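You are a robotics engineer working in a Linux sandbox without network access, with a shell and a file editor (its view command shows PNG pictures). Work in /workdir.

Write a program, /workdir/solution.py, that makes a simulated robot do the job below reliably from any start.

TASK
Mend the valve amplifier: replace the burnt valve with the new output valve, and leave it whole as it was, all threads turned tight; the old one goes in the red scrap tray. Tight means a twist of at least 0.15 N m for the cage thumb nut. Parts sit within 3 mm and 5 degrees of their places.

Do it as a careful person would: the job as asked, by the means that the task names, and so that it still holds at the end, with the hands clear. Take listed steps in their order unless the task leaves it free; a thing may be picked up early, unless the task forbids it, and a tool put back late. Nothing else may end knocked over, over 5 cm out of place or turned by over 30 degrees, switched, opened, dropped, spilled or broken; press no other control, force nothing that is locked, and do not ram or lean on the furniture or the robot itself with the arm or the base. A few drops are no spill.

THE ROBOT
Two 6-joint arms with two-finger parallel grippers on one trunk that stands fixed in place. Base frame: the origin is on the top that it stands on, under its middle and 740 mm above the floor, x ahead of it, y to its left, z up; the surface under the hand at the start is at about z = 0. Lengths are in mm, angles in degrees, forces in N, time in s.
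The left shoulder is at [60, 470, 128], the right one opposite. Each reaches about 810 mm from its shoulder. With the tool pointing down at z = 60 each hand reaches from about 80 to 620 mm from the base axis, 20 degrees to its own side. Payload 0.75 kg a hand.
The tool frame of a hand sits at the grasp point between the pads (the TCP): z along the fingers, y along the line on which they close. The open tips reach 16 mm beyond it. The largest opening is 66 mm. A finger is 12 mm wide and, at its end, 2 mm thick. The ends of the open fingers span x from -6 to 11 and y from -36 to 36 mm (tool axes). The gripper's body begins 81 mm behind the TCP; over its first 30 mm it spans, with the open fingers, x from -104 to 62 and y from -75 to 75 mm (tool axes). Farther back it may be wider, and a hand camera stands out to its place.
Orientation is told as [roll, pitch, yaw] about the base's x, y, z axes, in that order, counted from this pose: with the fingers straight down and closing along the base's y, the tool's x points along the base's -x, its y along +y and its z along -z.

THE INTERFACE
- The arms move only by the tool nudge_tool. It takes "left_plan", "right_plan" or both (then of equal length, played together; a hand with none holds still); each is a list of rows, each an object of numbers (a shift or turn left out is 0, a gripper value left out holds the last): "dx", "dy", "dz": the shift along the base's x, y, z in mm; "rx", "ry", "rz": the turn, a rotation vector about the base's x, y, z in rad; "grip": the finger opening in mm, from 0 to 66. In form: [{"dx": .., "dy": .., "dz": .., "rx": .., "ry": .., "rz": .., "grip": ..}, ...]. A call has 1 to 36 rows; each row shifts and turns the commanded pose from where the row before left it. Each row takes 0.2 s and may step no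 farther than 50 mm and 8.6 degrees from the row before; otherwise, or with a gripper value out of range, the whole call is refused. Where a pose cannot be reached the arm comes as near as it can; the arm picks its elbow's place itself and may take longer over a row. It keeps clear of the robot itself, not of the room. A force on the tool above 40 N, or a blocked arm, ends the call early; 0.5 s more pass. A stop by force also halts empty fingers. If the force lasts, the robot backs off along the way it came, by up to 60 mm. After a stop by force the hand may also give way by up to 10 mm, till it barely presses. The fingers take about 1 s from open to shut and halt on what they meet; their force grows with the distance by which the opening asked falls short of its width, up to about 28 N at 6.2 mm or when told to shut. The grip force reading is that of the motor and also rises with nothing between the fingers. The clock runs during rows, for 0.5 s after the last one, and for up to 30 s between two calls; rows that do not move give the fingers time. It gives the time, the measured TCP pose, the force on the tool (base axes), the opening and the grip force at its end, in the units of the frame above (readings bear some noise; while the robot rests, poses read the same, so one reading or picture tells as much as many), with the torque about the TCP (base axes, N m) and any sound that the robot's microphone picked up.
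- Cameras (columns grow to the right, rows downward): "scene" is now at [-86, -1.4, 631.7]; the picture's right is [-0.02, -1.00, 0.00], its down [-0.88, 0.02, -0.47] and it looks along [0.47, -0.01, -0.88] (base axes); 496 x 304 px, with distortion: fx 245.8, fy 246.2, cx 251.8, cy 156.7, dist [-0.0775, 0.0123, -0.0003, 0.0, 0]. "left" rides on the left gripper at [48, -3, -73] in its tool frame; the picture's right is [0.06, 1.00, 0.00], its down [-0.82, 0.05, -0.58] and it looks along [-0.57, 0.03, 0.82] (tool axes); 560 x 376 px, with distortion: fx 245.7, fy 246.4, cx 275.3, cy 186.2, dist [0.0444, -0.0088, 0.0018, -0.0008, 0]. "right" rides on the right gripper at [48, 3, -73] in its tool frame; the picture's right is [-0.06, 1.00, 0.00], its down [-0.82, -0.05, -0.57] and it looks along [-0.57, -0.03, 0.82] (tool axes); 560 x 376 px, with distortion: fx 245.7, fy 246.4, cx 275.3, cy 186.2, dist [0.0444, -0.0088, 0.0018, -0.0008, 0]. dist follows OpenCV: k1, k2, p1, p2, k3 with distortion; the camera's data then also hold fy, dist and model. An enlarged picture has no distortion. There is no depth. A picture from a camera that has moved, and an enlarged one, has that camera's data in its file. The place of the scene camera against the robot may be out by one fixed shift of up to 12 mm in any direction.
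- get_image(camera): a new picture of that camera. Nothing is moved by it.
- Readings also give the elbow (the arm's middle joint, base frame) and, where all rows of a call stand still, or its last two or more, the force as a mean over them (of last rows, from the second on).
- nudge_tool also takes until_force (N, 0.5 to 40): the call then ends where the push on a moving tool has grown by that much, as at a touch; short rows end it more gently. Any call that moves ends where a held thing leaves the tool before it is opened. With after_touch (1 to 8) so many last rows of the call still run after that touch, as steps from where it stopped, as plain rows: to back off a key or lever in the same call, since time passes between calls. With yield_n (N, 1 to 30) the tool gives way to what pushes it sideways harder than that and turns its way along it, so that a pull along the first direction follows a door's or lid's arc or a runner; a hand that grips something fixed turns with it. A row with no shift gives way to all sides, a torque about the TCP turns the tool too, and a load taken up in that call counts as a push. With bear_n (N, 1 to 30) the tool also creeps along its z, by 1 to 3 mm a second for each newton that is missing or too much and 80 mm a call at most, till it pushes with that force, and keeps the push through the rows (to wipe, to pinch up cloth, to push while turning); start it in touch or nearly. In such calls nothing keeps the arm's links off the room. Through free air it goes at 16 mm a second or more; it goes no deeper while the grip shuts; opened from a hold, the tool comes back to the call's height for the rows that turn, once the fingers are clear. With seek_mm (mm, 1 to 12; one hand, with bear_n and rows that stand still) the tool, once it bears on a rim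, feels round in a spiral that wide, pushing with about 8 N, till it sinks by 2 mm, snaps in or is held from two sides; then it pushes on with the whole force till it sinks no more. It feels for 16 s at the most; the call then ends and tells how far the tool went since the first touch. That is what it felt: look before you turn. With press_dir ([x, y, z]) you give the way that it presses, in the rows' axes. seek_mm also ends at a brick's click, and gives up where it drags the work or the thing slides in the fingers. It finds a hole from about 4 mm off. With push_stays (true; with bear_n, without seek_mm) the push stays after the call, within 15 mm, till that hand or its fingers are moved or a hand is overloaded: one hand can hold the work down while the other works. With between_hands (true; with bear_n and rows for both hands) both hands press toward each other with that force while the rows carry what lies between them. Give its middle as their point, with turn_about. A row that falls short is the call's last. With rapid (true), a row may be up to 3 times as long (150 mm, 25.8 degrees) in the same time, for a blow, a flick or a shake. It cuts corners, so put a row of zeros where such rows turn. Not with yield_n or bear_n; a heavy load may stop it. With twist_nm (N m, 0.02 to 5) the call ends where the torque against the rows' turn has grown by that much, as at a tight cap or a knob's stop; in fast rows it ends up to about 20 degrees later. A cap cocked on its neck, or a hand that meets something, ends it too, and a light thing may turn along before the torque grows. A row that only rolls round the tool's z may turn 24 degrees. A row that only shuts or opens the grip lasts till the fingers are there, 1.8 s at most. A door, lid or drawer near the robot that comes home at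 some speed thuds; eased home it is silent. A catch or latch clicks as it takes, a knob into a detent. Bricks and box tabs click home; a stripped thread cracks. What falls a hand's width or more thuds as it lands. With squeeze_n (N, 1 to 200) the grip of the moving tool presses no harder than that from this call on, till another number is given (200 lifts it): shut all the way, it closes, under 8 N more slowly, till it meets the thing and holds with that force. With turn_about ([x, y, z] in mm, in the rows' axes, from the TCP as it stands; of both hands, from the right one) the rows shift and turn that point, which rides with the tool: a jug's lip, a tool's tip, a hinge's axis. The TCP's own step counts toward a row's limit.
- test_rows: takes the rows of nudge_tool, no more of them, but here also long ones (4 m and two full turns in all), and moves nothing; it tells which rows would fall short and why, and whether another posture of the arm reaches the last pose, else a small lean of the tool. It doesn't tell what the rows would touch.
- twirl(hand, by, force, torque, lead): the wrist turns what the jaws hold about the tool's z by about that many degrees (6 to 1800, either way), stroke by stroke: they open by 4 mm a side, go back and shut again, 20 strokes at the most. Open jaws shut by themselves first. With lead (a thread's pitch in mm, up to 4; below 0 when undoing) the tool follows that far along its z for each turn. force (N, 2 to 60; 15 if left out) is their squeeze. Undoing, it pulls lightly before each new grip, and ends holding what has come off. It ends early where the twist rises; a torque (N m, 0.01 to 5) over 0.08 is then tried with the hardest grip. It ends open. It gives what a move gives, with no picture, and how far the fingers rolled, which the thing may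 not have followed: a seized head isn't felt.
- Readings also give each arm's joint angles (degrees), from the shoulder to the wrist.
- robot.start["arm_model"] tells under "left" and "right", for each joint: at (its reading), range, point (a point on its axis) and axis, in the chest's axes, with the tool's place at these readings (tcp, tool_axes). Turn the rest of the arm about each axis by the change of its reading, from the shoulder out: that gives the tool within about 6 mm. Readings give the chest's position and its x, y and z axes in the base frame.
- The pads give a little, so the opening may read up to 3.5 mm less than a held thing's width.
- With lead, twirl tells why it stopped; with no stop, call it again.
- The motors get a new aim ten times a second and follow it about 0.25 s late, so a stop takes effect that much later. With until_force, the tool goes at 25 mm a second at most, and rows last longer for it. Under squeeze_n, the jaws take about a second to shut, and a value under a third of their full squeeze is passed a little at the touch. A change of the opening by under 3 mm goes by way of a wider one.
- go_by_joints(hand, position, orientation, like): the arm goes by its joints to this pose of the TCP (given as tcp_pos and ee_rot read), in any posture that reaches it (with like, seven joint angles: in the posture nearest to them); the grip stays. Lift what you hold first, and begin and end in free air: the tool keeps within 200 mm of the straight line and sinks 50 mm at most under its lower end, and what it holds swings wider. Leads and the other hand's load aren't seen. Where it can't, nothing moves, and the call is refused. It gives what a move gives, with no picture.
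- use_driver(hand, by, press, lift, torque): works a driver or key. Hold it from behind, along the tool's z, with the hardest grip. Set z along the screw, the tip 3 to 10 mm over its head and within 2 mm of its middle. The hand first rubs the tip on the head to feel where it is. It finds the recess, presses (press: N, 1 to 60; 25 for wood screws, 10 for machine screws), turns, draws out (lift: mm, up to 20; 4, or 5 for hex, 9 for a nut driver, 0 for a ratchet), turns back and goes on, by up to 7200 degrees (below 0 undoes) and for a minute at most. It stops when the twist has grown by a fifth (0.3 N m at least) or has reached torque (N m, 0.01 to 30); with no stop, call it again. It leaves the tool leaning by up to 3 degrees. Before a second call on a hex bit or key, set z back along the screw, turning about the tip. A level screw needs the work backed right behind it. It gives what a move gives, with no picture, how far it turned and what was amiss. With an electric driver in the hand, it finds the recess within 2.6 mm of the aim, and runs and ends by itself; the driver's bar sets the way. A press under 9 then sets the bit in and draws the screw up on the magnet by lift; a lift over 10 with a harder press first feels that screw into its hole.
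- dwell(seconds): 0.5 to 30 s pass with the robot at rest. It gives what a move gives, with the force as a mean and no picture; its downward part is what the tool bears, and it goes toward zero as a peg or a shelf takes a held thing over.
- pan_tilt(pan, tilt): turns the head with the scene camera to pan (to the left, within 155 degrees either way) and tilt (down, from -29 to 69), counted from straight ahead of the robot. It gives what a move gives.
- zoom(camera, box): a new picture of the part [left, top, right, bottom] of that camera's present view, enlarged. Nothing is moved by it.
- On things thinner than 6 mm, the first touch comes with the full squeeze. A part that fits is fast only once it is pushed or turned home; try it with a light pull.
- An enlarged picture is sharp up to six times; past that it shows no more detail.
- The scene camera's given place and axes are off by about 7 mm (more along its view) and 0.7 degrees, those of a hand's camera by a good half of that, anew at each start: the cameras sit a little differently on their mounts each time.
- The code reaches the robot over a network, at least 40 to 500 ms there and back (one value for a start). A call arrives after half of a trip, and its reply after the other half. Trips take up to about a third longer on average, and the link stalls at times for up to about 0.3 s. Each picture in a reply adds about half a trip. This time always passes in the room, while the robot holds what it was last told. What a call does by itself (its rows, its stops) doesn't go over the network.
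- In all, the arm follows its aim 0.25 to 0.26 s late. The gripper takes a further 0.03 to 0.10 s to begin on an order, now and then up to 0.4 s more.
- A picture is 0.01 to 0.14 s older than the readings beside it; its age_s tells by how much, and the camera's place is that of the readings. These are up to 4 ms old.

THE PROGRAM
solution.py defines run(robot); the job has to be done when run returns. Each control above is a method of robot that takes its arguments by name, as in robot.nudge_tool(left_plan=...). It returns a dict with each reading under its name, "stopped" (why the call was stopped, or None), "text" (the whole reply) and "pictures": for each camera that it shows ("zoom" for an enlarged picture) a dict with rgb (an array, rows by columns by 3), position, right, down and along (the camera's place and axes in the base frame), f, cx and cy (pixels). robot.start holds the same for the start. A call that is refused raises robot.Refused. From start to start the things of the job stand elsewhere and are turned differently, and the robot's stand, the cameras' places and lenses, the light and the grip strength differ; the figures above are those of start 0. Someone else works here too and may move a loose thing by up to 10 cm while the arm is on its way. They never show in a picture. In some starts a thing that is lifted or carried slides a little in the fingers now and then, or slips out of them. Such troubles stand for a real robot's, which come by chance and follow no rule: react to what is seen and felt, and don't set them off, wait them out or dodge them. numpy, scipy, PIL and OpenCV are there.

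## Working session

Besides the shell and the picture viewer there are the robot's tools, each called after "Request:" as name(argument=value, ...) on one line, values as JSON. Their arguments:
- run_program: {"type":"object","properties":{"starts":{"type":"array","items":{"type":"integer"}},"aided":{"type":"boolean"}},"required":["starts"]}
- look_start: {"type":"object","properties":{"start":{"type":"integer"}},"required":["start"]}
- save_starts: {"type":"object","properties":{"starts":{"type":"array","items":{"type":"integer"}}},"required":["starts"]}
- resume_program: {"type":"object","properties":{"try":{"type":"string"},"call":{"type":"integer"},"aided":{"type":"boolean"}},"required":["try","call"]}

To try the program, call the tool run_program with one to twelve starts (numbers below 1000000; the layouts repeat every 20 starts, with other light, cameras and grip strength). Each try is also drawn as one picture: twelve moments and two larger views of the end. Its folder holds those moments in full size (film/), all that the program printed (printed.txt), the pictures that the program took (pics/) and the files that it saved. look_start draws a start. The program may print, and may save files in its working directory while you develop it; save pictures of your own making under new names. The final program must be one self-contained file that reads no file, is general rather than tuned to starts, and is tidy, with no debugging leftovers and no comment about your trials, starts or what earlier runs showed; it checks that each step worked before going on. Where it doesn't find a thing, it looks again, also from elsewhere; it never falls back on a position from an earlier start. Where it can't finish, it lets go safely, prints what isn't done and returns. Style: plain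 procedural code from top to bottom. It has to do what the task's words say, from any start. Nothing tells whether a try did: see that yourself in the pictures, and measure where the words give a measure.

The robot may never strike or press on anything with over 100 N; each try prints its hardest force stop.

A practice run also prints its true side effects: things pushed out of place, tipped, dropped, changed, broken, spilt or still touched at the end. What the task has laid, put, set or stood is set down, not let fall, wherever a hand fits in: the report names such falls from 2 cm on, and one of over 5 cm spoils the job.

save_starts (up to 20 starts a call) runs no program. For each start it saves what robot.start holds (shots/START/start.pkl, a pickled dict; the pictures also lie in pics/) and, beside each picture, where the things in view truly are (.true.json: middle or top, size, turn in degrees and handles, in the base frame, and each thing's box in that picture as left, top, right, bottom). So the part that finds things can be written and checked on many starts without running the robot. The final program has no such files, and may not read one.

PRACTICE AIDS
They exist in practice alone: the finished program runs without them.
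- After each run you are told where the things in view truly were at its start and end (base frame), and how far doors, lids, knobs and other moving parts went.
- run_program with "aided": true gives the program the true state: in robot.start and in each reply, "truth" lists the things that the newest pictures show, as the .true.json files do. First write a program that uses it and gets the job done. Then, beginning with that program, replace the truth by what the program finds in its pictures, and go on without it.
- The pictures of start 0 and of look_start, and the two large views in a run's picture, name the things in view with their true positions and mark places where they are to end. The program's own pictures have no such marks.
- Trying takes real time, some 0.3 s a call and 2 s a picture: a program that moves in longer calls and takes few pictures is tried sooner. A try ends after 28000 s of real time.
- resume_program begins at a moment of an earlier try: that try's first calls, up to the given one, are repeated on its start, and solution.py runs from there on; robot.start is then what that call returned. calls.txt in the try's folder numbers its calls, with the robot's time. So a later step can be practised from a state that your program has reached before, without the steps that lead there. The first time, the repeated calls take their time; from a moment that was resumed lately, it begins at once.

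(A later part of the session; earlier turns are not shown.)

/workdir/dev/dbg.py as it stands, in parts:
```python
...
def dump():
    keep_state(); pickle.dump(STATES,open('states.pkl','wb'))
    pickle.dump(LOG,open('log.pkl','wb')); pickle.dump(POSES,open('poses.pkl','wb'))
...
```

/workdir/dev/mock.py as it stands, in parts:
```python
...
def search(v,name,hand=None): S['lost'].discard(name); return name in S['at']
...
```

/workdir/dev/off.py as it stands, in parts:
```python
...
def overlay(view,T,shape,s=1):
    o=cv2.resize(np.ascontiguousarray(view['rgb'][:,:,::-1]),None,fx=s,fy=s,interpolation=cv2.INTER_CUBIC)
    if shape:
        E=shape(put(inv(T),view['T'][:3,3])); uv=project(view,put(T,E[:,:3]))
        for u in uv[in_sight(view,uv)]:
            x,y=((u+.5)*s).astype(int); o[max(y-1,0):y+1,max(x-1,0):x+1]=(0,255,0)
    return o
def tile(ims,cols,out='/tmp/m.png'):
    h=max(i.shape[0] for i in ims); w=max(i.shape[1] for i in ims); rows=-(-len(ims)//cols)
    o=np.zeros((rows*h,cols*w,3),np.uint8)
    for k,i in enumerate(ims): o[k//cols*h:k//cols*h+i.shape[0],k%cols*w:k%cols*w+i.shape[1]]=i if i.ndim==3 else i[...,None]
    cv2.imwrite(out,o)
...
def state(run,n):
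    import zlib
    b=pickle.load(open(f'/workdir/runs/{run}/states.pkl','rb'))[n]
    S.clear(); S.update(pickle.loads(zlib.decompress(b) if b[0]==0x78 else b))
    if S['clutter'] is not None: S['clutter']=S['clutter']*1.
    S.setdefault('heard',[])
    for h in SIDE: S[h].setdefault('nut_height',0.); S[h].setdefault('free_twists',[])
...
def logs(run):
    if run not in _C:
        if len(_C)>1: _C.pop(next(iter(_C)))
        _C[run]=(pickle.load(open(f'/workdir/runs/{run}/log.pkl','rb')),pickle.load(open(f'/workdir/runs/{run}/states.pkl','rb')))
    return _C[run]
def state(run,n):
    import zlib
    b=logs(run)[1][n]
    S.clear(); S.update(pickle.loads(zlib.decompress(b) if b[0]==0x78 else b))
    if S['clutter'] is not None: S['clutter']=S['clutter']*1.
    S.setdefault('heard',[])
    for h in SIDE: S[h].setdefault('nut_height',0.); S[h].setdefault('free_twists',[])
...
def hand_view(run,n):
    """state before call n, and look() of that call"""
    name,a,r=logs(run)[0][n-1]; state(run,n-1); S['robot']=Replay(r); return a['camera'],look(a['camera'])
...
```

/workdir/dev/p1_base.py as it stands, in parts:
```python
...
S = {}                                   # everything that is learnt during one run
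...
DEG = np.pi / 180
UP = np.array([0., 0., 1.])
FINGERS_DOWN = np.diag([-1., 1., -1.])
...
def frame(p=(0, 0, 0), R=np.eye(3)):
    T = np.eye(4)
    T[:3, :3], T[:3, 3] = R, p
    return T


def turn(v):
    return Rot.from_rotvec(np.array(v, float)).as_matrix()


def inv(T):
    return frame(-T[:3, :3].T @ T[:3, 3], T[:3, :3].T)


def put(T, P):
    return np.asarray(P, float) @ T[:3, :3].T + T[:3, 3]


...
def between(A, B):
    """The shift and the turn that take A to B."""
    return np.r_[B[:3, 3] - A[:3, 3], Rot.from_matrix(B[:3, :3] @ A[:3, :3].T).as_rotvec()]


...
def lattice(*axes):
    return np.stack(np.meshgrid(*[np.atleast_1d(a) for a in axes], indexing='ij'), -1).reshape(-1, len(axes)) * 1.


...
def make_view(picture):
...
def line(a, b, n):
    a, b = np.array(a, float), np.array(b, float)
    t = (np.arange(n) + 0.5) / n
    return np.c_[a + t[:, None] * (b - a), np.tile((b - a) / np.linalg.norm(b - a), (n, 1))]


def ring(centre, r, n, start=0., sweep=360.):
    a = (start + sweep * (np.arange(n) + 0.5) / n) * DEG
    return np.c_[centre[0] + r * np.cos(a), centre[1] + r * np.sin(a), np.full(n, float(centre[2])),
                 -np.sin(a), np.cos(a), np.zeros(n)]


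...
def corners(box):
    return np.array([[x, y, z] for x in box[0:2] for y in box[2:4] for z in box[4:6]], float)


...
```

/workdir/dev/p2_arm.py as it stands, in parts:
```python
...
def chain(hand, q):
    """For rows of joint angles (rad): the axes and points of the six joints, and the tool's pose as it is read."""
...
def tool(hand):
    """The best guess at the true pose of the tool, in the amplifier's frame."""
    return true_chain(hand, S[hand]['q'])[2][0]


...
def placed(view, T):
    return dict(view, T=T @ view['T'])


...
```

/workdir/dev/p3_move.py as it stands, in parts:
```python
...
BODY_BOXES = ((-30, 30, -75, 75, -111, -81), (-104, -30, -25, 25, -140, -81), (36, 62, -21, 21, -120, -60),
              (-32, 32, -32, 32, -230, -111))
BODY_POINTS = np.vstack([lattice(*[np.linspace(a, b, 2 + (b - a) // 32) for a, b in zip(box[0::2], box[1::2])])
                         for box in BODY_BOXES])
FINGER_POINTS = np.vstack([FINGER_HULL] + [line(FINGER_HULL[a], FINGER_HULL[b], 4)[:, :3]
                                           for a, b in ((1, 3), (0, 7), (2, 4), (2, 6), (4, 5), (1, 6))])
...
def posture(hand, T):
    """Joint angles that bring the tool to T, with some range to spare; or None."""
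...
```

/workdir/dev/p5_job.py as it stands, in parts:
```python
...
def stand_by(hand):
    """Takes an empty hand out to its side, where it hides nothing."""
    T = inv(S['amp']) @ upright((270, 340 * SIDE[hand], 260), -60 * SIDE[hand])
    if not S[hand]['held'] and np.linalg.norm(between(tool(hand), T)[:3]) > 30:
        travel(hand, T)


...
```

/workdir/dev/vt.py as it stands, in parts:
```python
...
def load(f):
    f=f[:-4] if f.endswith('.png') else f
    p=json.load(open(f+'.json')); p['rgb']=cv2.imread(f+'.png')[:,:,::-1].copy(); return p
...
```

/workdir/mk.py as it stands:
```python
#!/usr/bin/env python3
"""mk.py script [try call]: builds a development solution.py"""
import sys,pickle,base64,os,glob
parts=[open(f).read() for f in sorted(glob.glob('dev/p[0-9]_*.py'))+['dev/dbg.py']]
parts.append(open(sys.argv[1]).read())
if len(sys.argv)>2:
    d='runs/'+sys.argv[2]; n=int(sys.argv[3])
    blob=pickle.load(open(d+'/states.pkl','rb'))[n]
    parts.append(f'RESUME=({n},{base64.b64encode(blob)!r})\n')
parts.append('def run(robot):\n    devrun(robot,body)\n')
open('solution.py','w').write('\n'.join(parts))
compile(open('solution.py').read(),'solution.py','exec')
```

```bash
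cd /workdir; awk -F'[][]' '$2>=520 && $2<=547' runs/024_start18/dbg.txt | cut -c1-330; python3 - <<'E'
exec(open('/workdir/dev/off.py').read())
L=logs('024_start18')[0]
for n in range(528,536):
    name,a,r=L[n-1]; state('024_start18',n)
    print(n,name,'q',S['left']['q']/DEG,'aim',S['left']['aim']/DEG,r.get('left_joint angles'))
print(S['left']['model']['range']/DEG, S['left']['model']['axis'], S['left']['model']['point'])
E
```

```text
[520] right nut at [ -20. -204.    0.] score 0.64 n 94 x [-0.02  0.06  0.11] [ 0.16  0.05 -0.  ]
[521] cage at [ 76. 384.   0.] score 0.88 n 277 x [-0.26  0.42  0.12] [0.23 0.2  0.15]
[522] burnt valve at [-128. -260.    0.] score 0.25 n 154 x [-0.67  0.64 -0.02] [-0.08 -0.05  0.99]
[523] burnt valve at [-164.  560.    0.] score 0.18 n 137 x [-0.94 -0.96 -0.09] [-0.02  0.   -0.03]
[524] burnt valve at [168. 216.   0.] score 0.32 n 138 x [ 0.07 -0.24  0.  ] [-0.5  -0.25 -1.02]
[525] burnt valve at [-104. -364.    0.] score 0.22 n 155 x [ 0.11 -1.02  0.04] [-0.12  0.09 -3.64]
[526] burnt valve at [-40. 636.   0.] score 0.07 n 55 x [0.22 0.31 0.03] [-0. -0.  0.]
[527] burnt valve at [-248. -144.    0.] score 0.28 n 138 x [ 0.51 -0.44 -0.01] [0.15 0.07 1.96]
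[528] burnt valve at [-32. 112.  56.] score 0.30 n 138 x [-0.41 -0.84 -0.01] [ 0.03 -0.03  0.77]
[529] new valve at [-140.  -36.    0.] score 0.56 n 136 x [ 1.05  0.37 -0.02] [ 0.19 -0.05  1.48]
[529] survey {'tray': '[  91.77 -261.25   -0.13] tilt [0.04 0.33] yaw -0.1', 'left nut': '[-23.56 212.89   0.11] tilt [-0.14  0.02] yaw 0.0', 'right nut': '[ -25.92 -204.33    0.11] tilt [0.16 0.05] yaw -0.0', 'cage': '[ 56.07 341.43   0.12] tilt [0.23 0.2 ] yaw 0.1', 'new valve': '[-140.22   16.39   17.76] tilt [-87.78  -2.31] 
[529] rearrange new valve left [-140.22   16.39   17.76] tilt [-87.78  -2.31] yaw -88.5 tool [-138.36  -55.83   20.4 ] tilt [39.99  1.03] yaw -88.5 to [-104. -108.    0.] tilt [0. 0.] yaw -59.9 [-106.7  -103.32   72.09] tilt [-45.2 -26.1] yaw -60.0
[529] travel left 5 [[-49.0, 198.0, 263.0], [-138.0, -79.0, 48.0]] ends [145.19  16.27]
[531] bearing left score 0.00 n 0 x [0. 0. 0.] [0. 0. 0.]
[531] sight new valve score 0.30 n 126 x [-0.16 -1.9   0.79] [ 0.02 -0.05  1.39]
[531] TROUBLE fitting the new valve the new valve is not where it was
[533] TROUBLE fitting the new valve the left hand cannot reach
[535] TROUBLE fitting the new valve the left hand cannot reach
[537] TROUBLE fitting the new valve the left hand cannot reach
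[539] TROUBLE fitting the new valve the left hand cannot reach
[541] TROUBLE fitting the new valve the left hand cannot reach
[543] TROUBLE letting go the left hand cannot reach
[545] TROUBLE letting go the left hand cannot reach
[547] TROUBLE letting go the left hand cannot reach
528 zoom q [ 29.82 -22.78 106.21  -2.45  95.66 -31.8 ] aim [ 29.84 -23.58 106.13  -2.34  95.47 -31.72] None
529 zoom q [ 29.82 -22.78 106.21  -2.45  95.66 -31.8 ] aim [ 29.84 -23.58 106.13  -2.34  95.47 -31.72] None
530 nudge_tool q [ 85.18  56.91  41.3   -5.58 121.22  -5.74] aim [ 85.66  56.67  39.64  -5.62 121.96  -5.45] [85.2, 57.2, 0.0, 40.8, -5.6, 121.5, -5.7]
531 get_image q [ 85.2   56.77  41.59  -5.57 121.12  -5.76] aim [ 85.66  56.67  39.64  -5.62 121.96  -5.45] None
532 nudge_tool q [ 85.22  56.79  42.03  -5.58 120.51  -5.73] aim [ 85.4   55.88  41.2   -5.6  121.22  -5.63] [85.3, 57.2, 0.0, 41.4, -5.6, 120.9, -5.7]
533 nudge_tool q [ 85.23  56.89  41.89  -5.59 120.76  -5.74] aim [ 85.4   55.88  41.2   -5.6  121.22  -5.63] [85.3, 57.2, 0.0, 41.4, -5.6, 121.0, -5.7]
534 nudge_tool q [ 85.22  56.76  42.25  -5.53 120.32  -5.77] aim [ 85.44  56.    41.5   -5.62 120.85  -5.61] [85.3, 57.2, 0.0, 41.6, -5.5, 120.7, -5.7]
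535 nudge_tool q [ 85.2   56.86  42.14  -5.63 120.44  -5.68] aim [ 85.44  56.    41.5   -5.62 120.85  -5.61] [85.3, 57.2, 0.0, 41.6, -5.7, 120.7, -5.7]
[[-175.  175.]
 [-104.   70.]
 [   2.  178.]
 [-175.  175.]
 [-105.  126.]
 [-175.  175.]] [[ 0.    0.   -1.  ]
 [ 0.76  0.65  0.  ]
 [ 0.76  0.65  0.  ]
 [-0.63  0.73 -0.26]
 [ 0.76  0.65 -0.  ]
 [ 0.01 -0.02  1.  ]] [[ 60.   469.8   80.  ]
 [ 60.   469.8  128.  ]
 [112.7  408.1  422.9 ]
 [238.2  261.2  474.5 ]
 [301.   187.8  500.4 ]
 [299.51 189.36 395.58]]
```

```bash
cd /workdir; cat > /tmp/a.py <<'E'
exec(open('/workdir/dev/off.py').read())
state('024_start4',676); h='right'
for q in (S[h]['q'],S[h]['aim']):
    ax,pts,T=(p[0] for p in chain(h,q)); print(q/DEG); print(pts); print(T)
    for b in BODY_BOXES:
        P=put(T,corners(b)); a,c=pts[1],pts[2]; t=np.clip((P-a)@(c-a)/((c-a)@(c-a)),0,1)
        print(b,'upper arm',np.linalg.norm(P-a-t[:,None]*(c-a),axis=1).min().round(),'base axis',np.hypot(P[:,0]-60,P[:,1]+470).min().round(),'pole',np.hypot(P[:,0],P[:,1]).min().round(),'z',P[:,2].min().round())
E
python3 /tmp/a.py; grep -l "out of reach, approached" runs/0*/dbg.txt; grep -h "out of reach, approached" runs/0*/dbg.txt | sed 's/.*(row [0-9]*: //' | cut -c1-60 | sort | uniq -c
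```

```text
[115.35  13.96 135.16 -97.77  37.03 136.89]
[[  60.1  -469.9    79.9 ]
 [  60.1  -469.9   127.9 ]
 [   4.36 -352.28  404.68]
 [ -39.65 -259.47  232.98]
 [ -61.62 -213.1   147.23]
 [ -26.64 -140.96   79.86]]
[[ -0.26  -0.91   0.33   5.03]
 [ -0.59   0.42   0.69 -75.53]
 [ -0.76  -0.02  -0.64  18.7 ]
 [  0.     0.     0.     1.  ]]
(-30, 30, -75, 75, -111, -81) upper arm 271.0 base axis 271.0 pole 116.0 z 46.0
(-104, -30, -25, 25, -140, -81) upper arm 283.0 base axis 313.0 pole 62.0 z 93.0
(36, 62, -21, 21, -120, -60) upper arm 289.0 base axis 282.0 pole 136.0 z 10.0
(-32, 32, -32, 32, -230, -111) upper arm 204.0 base axis 232.0 pole 131.0 z 65.0
[115.39  11.62 134.19 -97.9   37.73 135.22]
[[  60.1  -469.9    79.9 ]
 [  60.1  -469.9   127.9 ]
 [   9.19 -362.65  409.78]
 [ -39.06 -261.04  244.31]
 [ -63.15 -210.28  161.67]
 [ -28.87 -134.43   98.13]]
[[ -0.25  -0.91   0.33   2.16]
 [ -0.56   0.41   0.72 -65.63]
 [ -0.79  -0.    -0.61  40.43]
 [  0.     0.     0.     1.  ]]
(-30, 30, -75, 75, -111, -81) upper arm 275.0 base axis 279.0 pole 115.0 z 66.0
(-104, -30, -25, 25, -140, -81) upper arm 286.0 base axis 318.0 pole 60.0 z 113.0
(36, 62, -21, 21, -120, -60) upper arm 292.0 base axis 290.0 pole 129.0 z 28.0
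(-32, 32, -32, 32, -230, -111) upper arm 206.0 base axis 235.0 pole 128.0 z 82.0
runs/024_start4/dbg.txt
      1 the arm would meet the robot's body; short by 10.0 mm and 2.
      1 the arm would meet the robot's body; short by 11.0 mm and 2.
      1 the arm would meet the robot's body; short by 19.0 mm and 3.
      1 the arm would meet the robot's body; short by 4.0 mm and 0.0
      1 the arm would meet the robot's body; short by 5.0 mm and 0.0
      1 the arm would meet the robot's body; short by 5.0 mm and 4.0
      1 the arm would meet the robot's body; short by 6.0 mm and 1.0
```

```bash
cd /workdir; cat > dev/h2.py <<'E'
def body():
    hand='left'; stand_by(hand); stand_by('right'); rng=np.random.default_rng(0); out=[]
    for k in range(150):
        yaw=rng.uniform(-180,180); lean=rng.choice([0,0,0,20,-20,40,-40]); z=rng.choice([25,74,74,120,200]); az=rng.uniform(-20,110)*DEG
        R=turn(UP*yaw*DEG)@turn((0,lean*DEG,0))@FINGERS_DOWN
        u=np.array([np.cos(az),np.sin(az),0]); Q=[]
        for r in np.arange(240,30,-7.):
            q=posture(hand,inv(S['amp'])@frame(u*r+z*UP,R))
            if q is None or Q and abs(q[5]-Q[-1][5])>1: break
            Q.append(q)
        if len(Q)<15: continue
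        P=chain(hand,[S[hand]['aim'],(S[hand]['aim']+Q[0])/2]+Q)[2]
        rows=[dict(zip(('dx','dy','dz','rx','ry','rz'),between(a,b).round(6).tolist())) for a,b in zip(P,P[1:])]
        rows[0]['grip']=42.
        try: r=S['robot'].test_rows(left_plan=rows)
        except S['robot'].Refused as e: print('refused',e); continue
        out.append((np.array(Q),r['text'],(yaw,lean,z,az)))
        if len(out)<4: print(r['text'][:900],list(r))
    pickle.dump(out,open('probe.pkl','wb'))
E
./mk.py dev/h2.py 024_start15 20
```

```text
(no output)
```

Request:
resume_program(try="024_start15", call=20)

```text
start 15: the program ran to its end; ended at 45 s after 115 calls; force stops 0; side effects: none; picture: runs/026_start15/film.png
truly, at the start (base frame, mm): valve cage middle [152.0, 100.0, 104.0], turned -90.0 degrees; output valve middle [152.0, 154.0, 100.0], turned -90.0 degrees; output valve middle [63.0, 90.0, 43.0], turned -73.0 degrees; rectifier valve middle [152.0, 46.0, 100.0], turned -90.0 degrees; cage thumb nut middle [152.0, 222.0, 68.0], turned -90.0 degrees; cage thumb nut middle [152.0, -22.0, 68.0], turned -90.0 degrees; burnt valve middle [152.0, 100.0, 100.0], turned -90.0 degrees; red scrap tray top [245.0, -175.0, 4.0], turned -90.0 degrees; leaflet middle [422.0, 226.0, 133.0], turned -97.0 degrees; amplifier chassis middle [193.0, 100.0, 62.0], turned -90.0 degrees; valve holder middle [135.0, -220.0, 10.0], turned 0.0 degrees; scrap tray middle [245.0, -175.0, 17.0], turned -90.0 degrees
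truly, at the end (base frame, mm): valve cage middle [152.0, 100.0, 104.0], turned -90.0 degrees; output valve middle [152.0, 154.0, 100.0], turned -90.0 degrees; output valve middle [63.0, 90.0, 43.0], turned -73.0 degrees; rectifier valve middle [152.0, 46.0, 100.0], turned -90.0 degrees; cage thumb nut middle [152.0, 222.0, 68.0], turned -90.0 degrees; cage thumb nut middle [152.0, -22.0, 68.0], turned -90.0 degrees; burnt valve middle [152.0, 100.0, 100.0], turned -90.0 degrees; red scrap tray top [245.0, -175.0, 4.0], turned -90.0 degrees; leaflet middle [422.0, 226.0, 133.0], turned -97.0 degrees; scrap tray middle [245.0, -175.0, 17.0], turned -90.0 degrees; valve holder middle [135.0, -220.0, 10.0], turned 0.0 degrees; amplifier chassis middle [193.0, 100.0, 62.0], turned -90.0 degrees
left hand would fall short: row 26, 27, 28, 29, 30, 31 (row 26: the arm would meet the robot's body; short by 9.0 mm and 0.0 degrees; no clear posture reaches the last pose from here) ['stopped', 'text', 'left hand would fall short', 'pictures']
left hand would fall short: row 27, 28, 29, 30, 31 (row 27: the arm would meet the robot's body; short by 8.0 mm and 0.0 degrees; no clear posture reaches the last pose from here; it does with the tool turned by [-15.0, -2.0, 1.0] degrees about the base axes) ['stopped', 'text', 'left hand would fall short', 'pictures']
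left hand would fall short: row 18, 19, 20, 21, 22, 23, 24, 25, 26, 27, 28, 29, 30, 31 (row 18: the arm would meet the robot's body; short by 4.0 mm and 0.0 degrees; no clear posture reaches the last pose from here) ['stopped', 'text', 'left hand would fall short', 'pictures']
```

```bash
cd /workdir; cat > /tmp/a.py <<'E'
exec(open('/workdir/dev/off.py').read())
import re
state('024_start15',20); h='left'
out=pickle.load(open('runs/026_start15/probe.pkl','rb')); D=[]
for Q,text,(yaw,lean,z,az) in out:
    m=re.search(r'\(row (\d+): ([^;]*); short by ([\d.]+)',text)
    if not m: print('none',text[:80],len(Q),round(yaw),lean,z); continue
    k=int(m[1])-2
    if k<1 or 'body' not in m[2]: print('odd',k,m[2],round(yaw),lean,z,round(az/DEG)); continue
    f=min(float(m[3])/7,1); q=Q[k]*(1-f)+Q[k-1]*f
    T=chain(h,q)[2][0]
    # pole in the tool frame
    P=put(inv(T),np.c_[np.zeros((60,2)),np.linspace(0,600,60)])
    d=[np.hypot(*put(T,lattice(*[np.linspace(a,b,9) for a,b in zip(bx[0::2],bx[1::2])]))[:,:2].T).min() for bx in BODY_BOXES]
    fp=FINGER_POINTS+[0,21,0]; d.append(np.hypot(*put(T,np.vstack([fp,fp*[1,-1,1]]))[:,:2].T).min())
    j=chain(h,q)[1][0]; d.append(np.hypot(*(j[4]+np.linspace(0,1,9)[:,None]*(j[2]-j[4]))[:,:2].T).min())
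    dirn=np.degrees(np.arctan2(*(T[:3,:3].T@(-T[:3,3]*[1,1,0]))[1::-1]))
    D.append((lean,dirn,z,np.hypot(*T[:2,3]),*d))
for r in sorted(D): print(np.round(r).astype(int))
E
python3 /tmp/a.py
```

```text
none every row is in reach 30 -117 0 200
none every row is in reach 18 80 40 74
none every row is in reach 30 -21 20 200
none every row is in reach 21 93 0 74
none every row is in reach 30 34 0 200
none every row is in reach 30 -7 40 200
none every row is in reach 30 56 20 200
none every row is in reach 30 -28 0 200
none every row is in reach 30 -134 0 120
none every row is in reach 30 -111 -40 200
none every row is in reach 30 -96 -20 120
none every row is in reach 30 149 20 200
none every row is in reach 30 -110 0 200
none every row is in reach 30 11 0 200
none every row is in reach 30 -9 40 74
[ -40 -134   74   54   69   18  109   86   34  171]
[ -40 -132  120   48   63   12  102   80   28  164]
[ -40 -107   74   74   60   46  106   87   48  176]
[-40 -91 200  60  32  41  81  59  26 145]
[-40 -80 120 114  37  87 100  83  48 150]
[-40 -75  74 101  23  73  83  67  32 135]
[-40 -46  74 112   3  54  50  40  42  81]
[-40 -29  25 130  27  65  34  26  75  61]
[-40 -15 120 128  35  63   7   3  87  29]
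[-40  -5  25 150  58  87  27   2 113  31]
[-40   3  74 155  61  88  30   1 117  28]
[-40  56  74 109   7  57  61  50  30  38]
[ -20 -140  200   74   56   26  114   66   54  133]
[-20 -98  74  79  14  58  90  56  37 119]
[-20 -97  74  76  13  53  87  52  34 117]
[-20 -94  25 101  31  80 104  76  48 135]
[-20 -88  74 102  28  78  95  71  40 119]
[-20 -84 200  65   6  44  65  37  11  90]
[-20 -71  74  87  11  65  68  56  19 100]
[-20 -70 120  66   7  44  54  36   2  86]
[-20  -8  74  92  29  77   1   1  74  35]
[-20   8 200  51   4  37   2   0  40  10]
[-20  52 120  88   4  59  48  39  20  74]
[-20  75  74  87  10  61  70  53  19  67]
[-20  95  25 102  30  78 104  73  48 132]
[-20 114  74  76  35  45 101  58  48 128]
[-20 153  74  52  50   3 103  59  40 124]
[   0 -167   74   80   51    3  116   50   53   88]
[   0 -165   74   69   36    2  102   34   39   71]
[   0 -164   25  108   77    5  142   76   78  115]
[   0 -161   74   95   63    2  128   62   64   98]
[   0 -147   74   51   19    3   82   16   17   59]
[   0 -113  120   58    3   31   70   24   24   65]
[   0 -106  200   33    4   19   49    4    8   40]
[   0 -105  120   78    5   55   79   47   22   84]
[   0 -100  200   91   15   67   84   58   28   91]
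[  0 -99  25 107  31  83  99  75  43 108]
[  0 -84  74  88  14  76  72  58  25  93]
[  0 -64  25 103  24 101  73  65  35 100]
[  0 -51  25 100  36 110  58  59  44 106]
[  0 -17  74  52  21  81   2  20  40  58]
[  0 -15  74  66  37  97   5  36  53  74]
[  0 -11  74  73  45 104  12  43  61  79]
[ 0 13 74 63 31 91  1 28 51 64]
[  0  24 200  86  47 108  23  45  62  87]
[ 0 33 74 71 29 90 20 28 42 74]
[ 0 44 74 65 22 83 25 24 30 73]
[ 0 56 74 91 20 96 56 50 31 95]
[  0  65 120  58   2  65  34  23   7  65]
[  0  66 200  54   3  58  34  22   4  61]
[  0  67 120  84   5  82  59  49  16  88]
[ 0 73 74 84  7 81 61 51 16 90]
[  0  74 120  58   3  59  40  26   2  64]
[ 0 80 74 83 10 75 67 54 19 91]
[  0  81  25 103  29  90  85  73  38 108]
[ 0 82 74 88 15 76 73 59 26 94]
[  0  84 200  72   3  59  60  42   9  74]
[ 0 92 74 87 14 69 79 58 23 93]
[  0 107 120  65   8  40  71  33  21  72]
[  0 114  25 105  26  71 110  66  54 108]
[  0 116 120  54   4  27  67  21  23  62]
[  0 116  25 105  28  72 112  68  56 112]
[  0 116  74  79   5  50  88  44  36  87]
[  0 126 200  95  29  52 109  53  57 100]
[  0 135 120  58  15  19  82  18  21  67]
[  0 138  74  62  19  20  86  21  25  70]
[  0 151  74  49  16   5  79  12  15  55]
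[  0 157  74 117  81  21 147  80  83 123]
[  0 160 200  94  61   4 127  60  62  99]
[  0 161 120 102  70   8 135  69  71 109]
[  0 165  74 116  86  12 151  84  87 123]
[  20 -170  120   75   11    2   70    1   32   20]
[ 20 -97 200  39   4  54  21  11   1  80]
[ 20 -90 200  46  10  62  26  19   6  89]
[ 20 -77  25 103  35 110  78  76  39 139]
[ 20 -17  74  44  46 101   8  54  29 118]
[ 20  10  74  36  39  94   2  48  26 111]
[ 20  73  74  77  28  96  53  56  23 126]
[ 20  85 200  78   7  82  59  51  13 108]
[ 20  90 200  84  12  81  66  56  21 108]
[ 20 115 120 106  20  70  86  62  40  95]
[ 20 126  74  91   2  48  75  41  37  74]
[ 20 135 200 143  47  71 126  63  90 104]
[ 20 151  74  68   2   9  60   4  16  38]
[ 20 167  74 149  84  11 145  46 101  93]
[ 20 172  74 149  86   7 146  48 104  91]
[  40 -169   74  192   99   22  145   24  131   73]
[  40 -121   74  107   11   62   68   55   33   98]
[  40 -105  200   61   12   65   37   40    8  127]
[ 40 -95  74  82  23  88  62  65  17 148]
[ 40 -84  25 100  50 116  79  91  43 155]
[ 40 -16  25  66  95 140  57 113  48 196]
[ 40  27  74  49  77 122  39  95  29 179]
[ 40  39  74  62  85 130  48 103  37 183]
[ 40  73  25  96  66 128  75 100  53 186]
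[ 40  88  74  81  31  97  62  70  22 153]
[ 40 128 120 105   2  52  64  46  36  93]
[ 40 176  74 193 100  24 147  26 134  72]
```

```bash
cd /workdir; cat > /tmp/a.py <<'E'
exec(open('/workdir/dev/off.py').read())
import re
from scipy.optimize import least_squares
state('024_start15',20); h='left'
out=pickle.load(open('runs/026_start15/probe.pkl','rb')); TT=[]; FREE=[]; info=[]
for Q,text,(yaw,lean,z,az) in out:
    m=re.search(r'\(row (\d+): ([^;]*); short by ([\d.]+)',text)
    if not m: FREE+=list(Q[-8:]); continue
    k=int(m[1])-2; f=min(float(m[3])/7,1); q=Q[k]*(1-f)+Q[k-1]*f; TT.append(q); FREE+=list(Q[max(0,k-6):k-1]); info.append((lean,z,round(az/DEG)))
def pts(Q):
    _,j,T=chain(h,np.array(Q)); fp=FINGER_POINTS+[0,21,0]
    P=np.vstack([fp,fp*[1,-1,1],BODY_POINTS])@T[:,:3,:3].transpose(0,2,1)+T[:,None,:3,3]
    return P,j[:,4,None]+np.linspace(0,1,8)[:,None]*(j[:,2]-j[:,4])[:,None]
def seg(P,a,b):
    t=np.clip((P-a)@(b-a)/((b-a)@(b-a)),0,1); return np.linalg.norm(P-a-t[...,None]*(b-a),axis=-1)
def parts(p,P,F):
    a,b=np.array([p[0],0,-50]),np.array([p[0],0,p[1]]); c,d=np.array([p[3],0,0]),np.array([p[4],0,630])
    return np.array([seg(P,a,b).min(1)-p[2],seg(P,c,d).min(1)-p[5],seg(F,a,b).min(1)-p[2]-p[6],seg(F,c,d).min(1)-p[5]-p[6]])
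P,F=pts(TT); best=None
for p0 in ([0,20,60,0,-100,30,30],[0,0,70,-20,-150,40,30],[0,60,50,0,-60,30,30],[0,100,40,-30,-200,30,30]):
    r=least_squares(lambda p:parts(p,P,F).min(0),np.array(p0,float),loss='soft_l1',f_scale=3); print(r.x,r.cost)
    if best is None or r.cost<best.cost: best=r
d=parts(best.x,P,F); print(np.percentile(d.min(0),[0,5,25,50,75,95,100]),np.bincount(d.argmin(0)))
for i in np.argsort(-d.min(0))[:12]: print(info[i],d[:,i])
print(np.percentile(parts(best.x,*pts(FREE)).min(0),[0,1,5,25]))
state('024_start4',676); h='right'; print(parts(best.x,*pts([S[h]['q']])).ravel())
E
python3 /tmp/a.py
```

```text
[  -4.11    1.93   75.19   51.46 -172.79   12.02   26.3 ] 962.2843494753041
[  -3.84   -8.76   79.62   53.49 -212.89   15.8    30.  ] 958.9630079020491
[   2.55   84.43   36.95   10.89 -121.29   15.52   17.4 ] 911.4857891986514
[  1.4   85.38  36.53 -63.06  96.01  10.95 -16.89] 1046.268906811537
[-13.35 -10.34  -4.37   0.16   3.79   9.52  18.36] [47 51]
(np.int64(40), np.int64(25), 92) [ 18.36  34.52 155.11 134.77]
(np.int64(20), np.int64(200), 96) [128.18  13.4  267.02  56.86]
(np.int64(40), np.int64(200), 101) [ 81.13  11.33 242.34 149.69]
(np.int64(20), np.int64(200), 81) [ 69.81  11.32 261.7  117.66]
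(np.int64(0), np.int64(74), 71) [ 38.25   9.74 170.92 110.73]
(np.int64(-20), np.int64(74), 52) [  9.48  36.12 163.21 132.89]
(np.int64(0), np.int64(120), 65) [ 11.13   9.01 191.88  73.92]
(np.int64(0), np.int64(74), 25) [  8.71  10.24 153.68  95.09]
(np.int64(20), np.int64(200), 61) [ 68.05   8.59 259.47 114.08]
(np.int64(40), np.int64(25), 48) [  8.56  25.83 161.36 182.06]
(np.int64(-40), np.int64(74), -20) [  8.36  35.82 170.68 173.95]
(np.int64(-20), np.int64(74), 50) [  6.79   9.17 158.93  96.16]
[-14.03  -6.43  -1.53   8.98]
[ 19.21  42.16 176.89 184.04]
```

```bash
cd /workdir; cat > /tmp/a.py <<'E'
exec(open('/workdir/dev/off.py').read())
ims=[]
def shape(eye): return np.vstack([ring((0,0,0),50,60),ring((0,0,40),50,60),ring((0,0,80),35,40),line((11,0,0),(-121,0,630),60)])
run='025_start3'; L=logs(run)[0]
for n in (144,153,156):
    name,a,r=L[n-115]; state(run,n); v=make_view(r['pictures']['left']); v['T']=tool('left')@S['left']['mount']
    ims.append(overlay(v,inv(S['amp']),shape,1))
for run,n in (('024_start8',88),('024_start4',667),('024_start18',316)):
    h,v=hand_view(run,n); state(run,n); v['hidden'][:]=0; ims.append(overlay(placed(v,tool(h)),inv(S['amp']),shape,1))
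tile(ims,3)
E
rm -f /tmp/m.png; python3 /tmp/a.py
```

```text
(no output)
```

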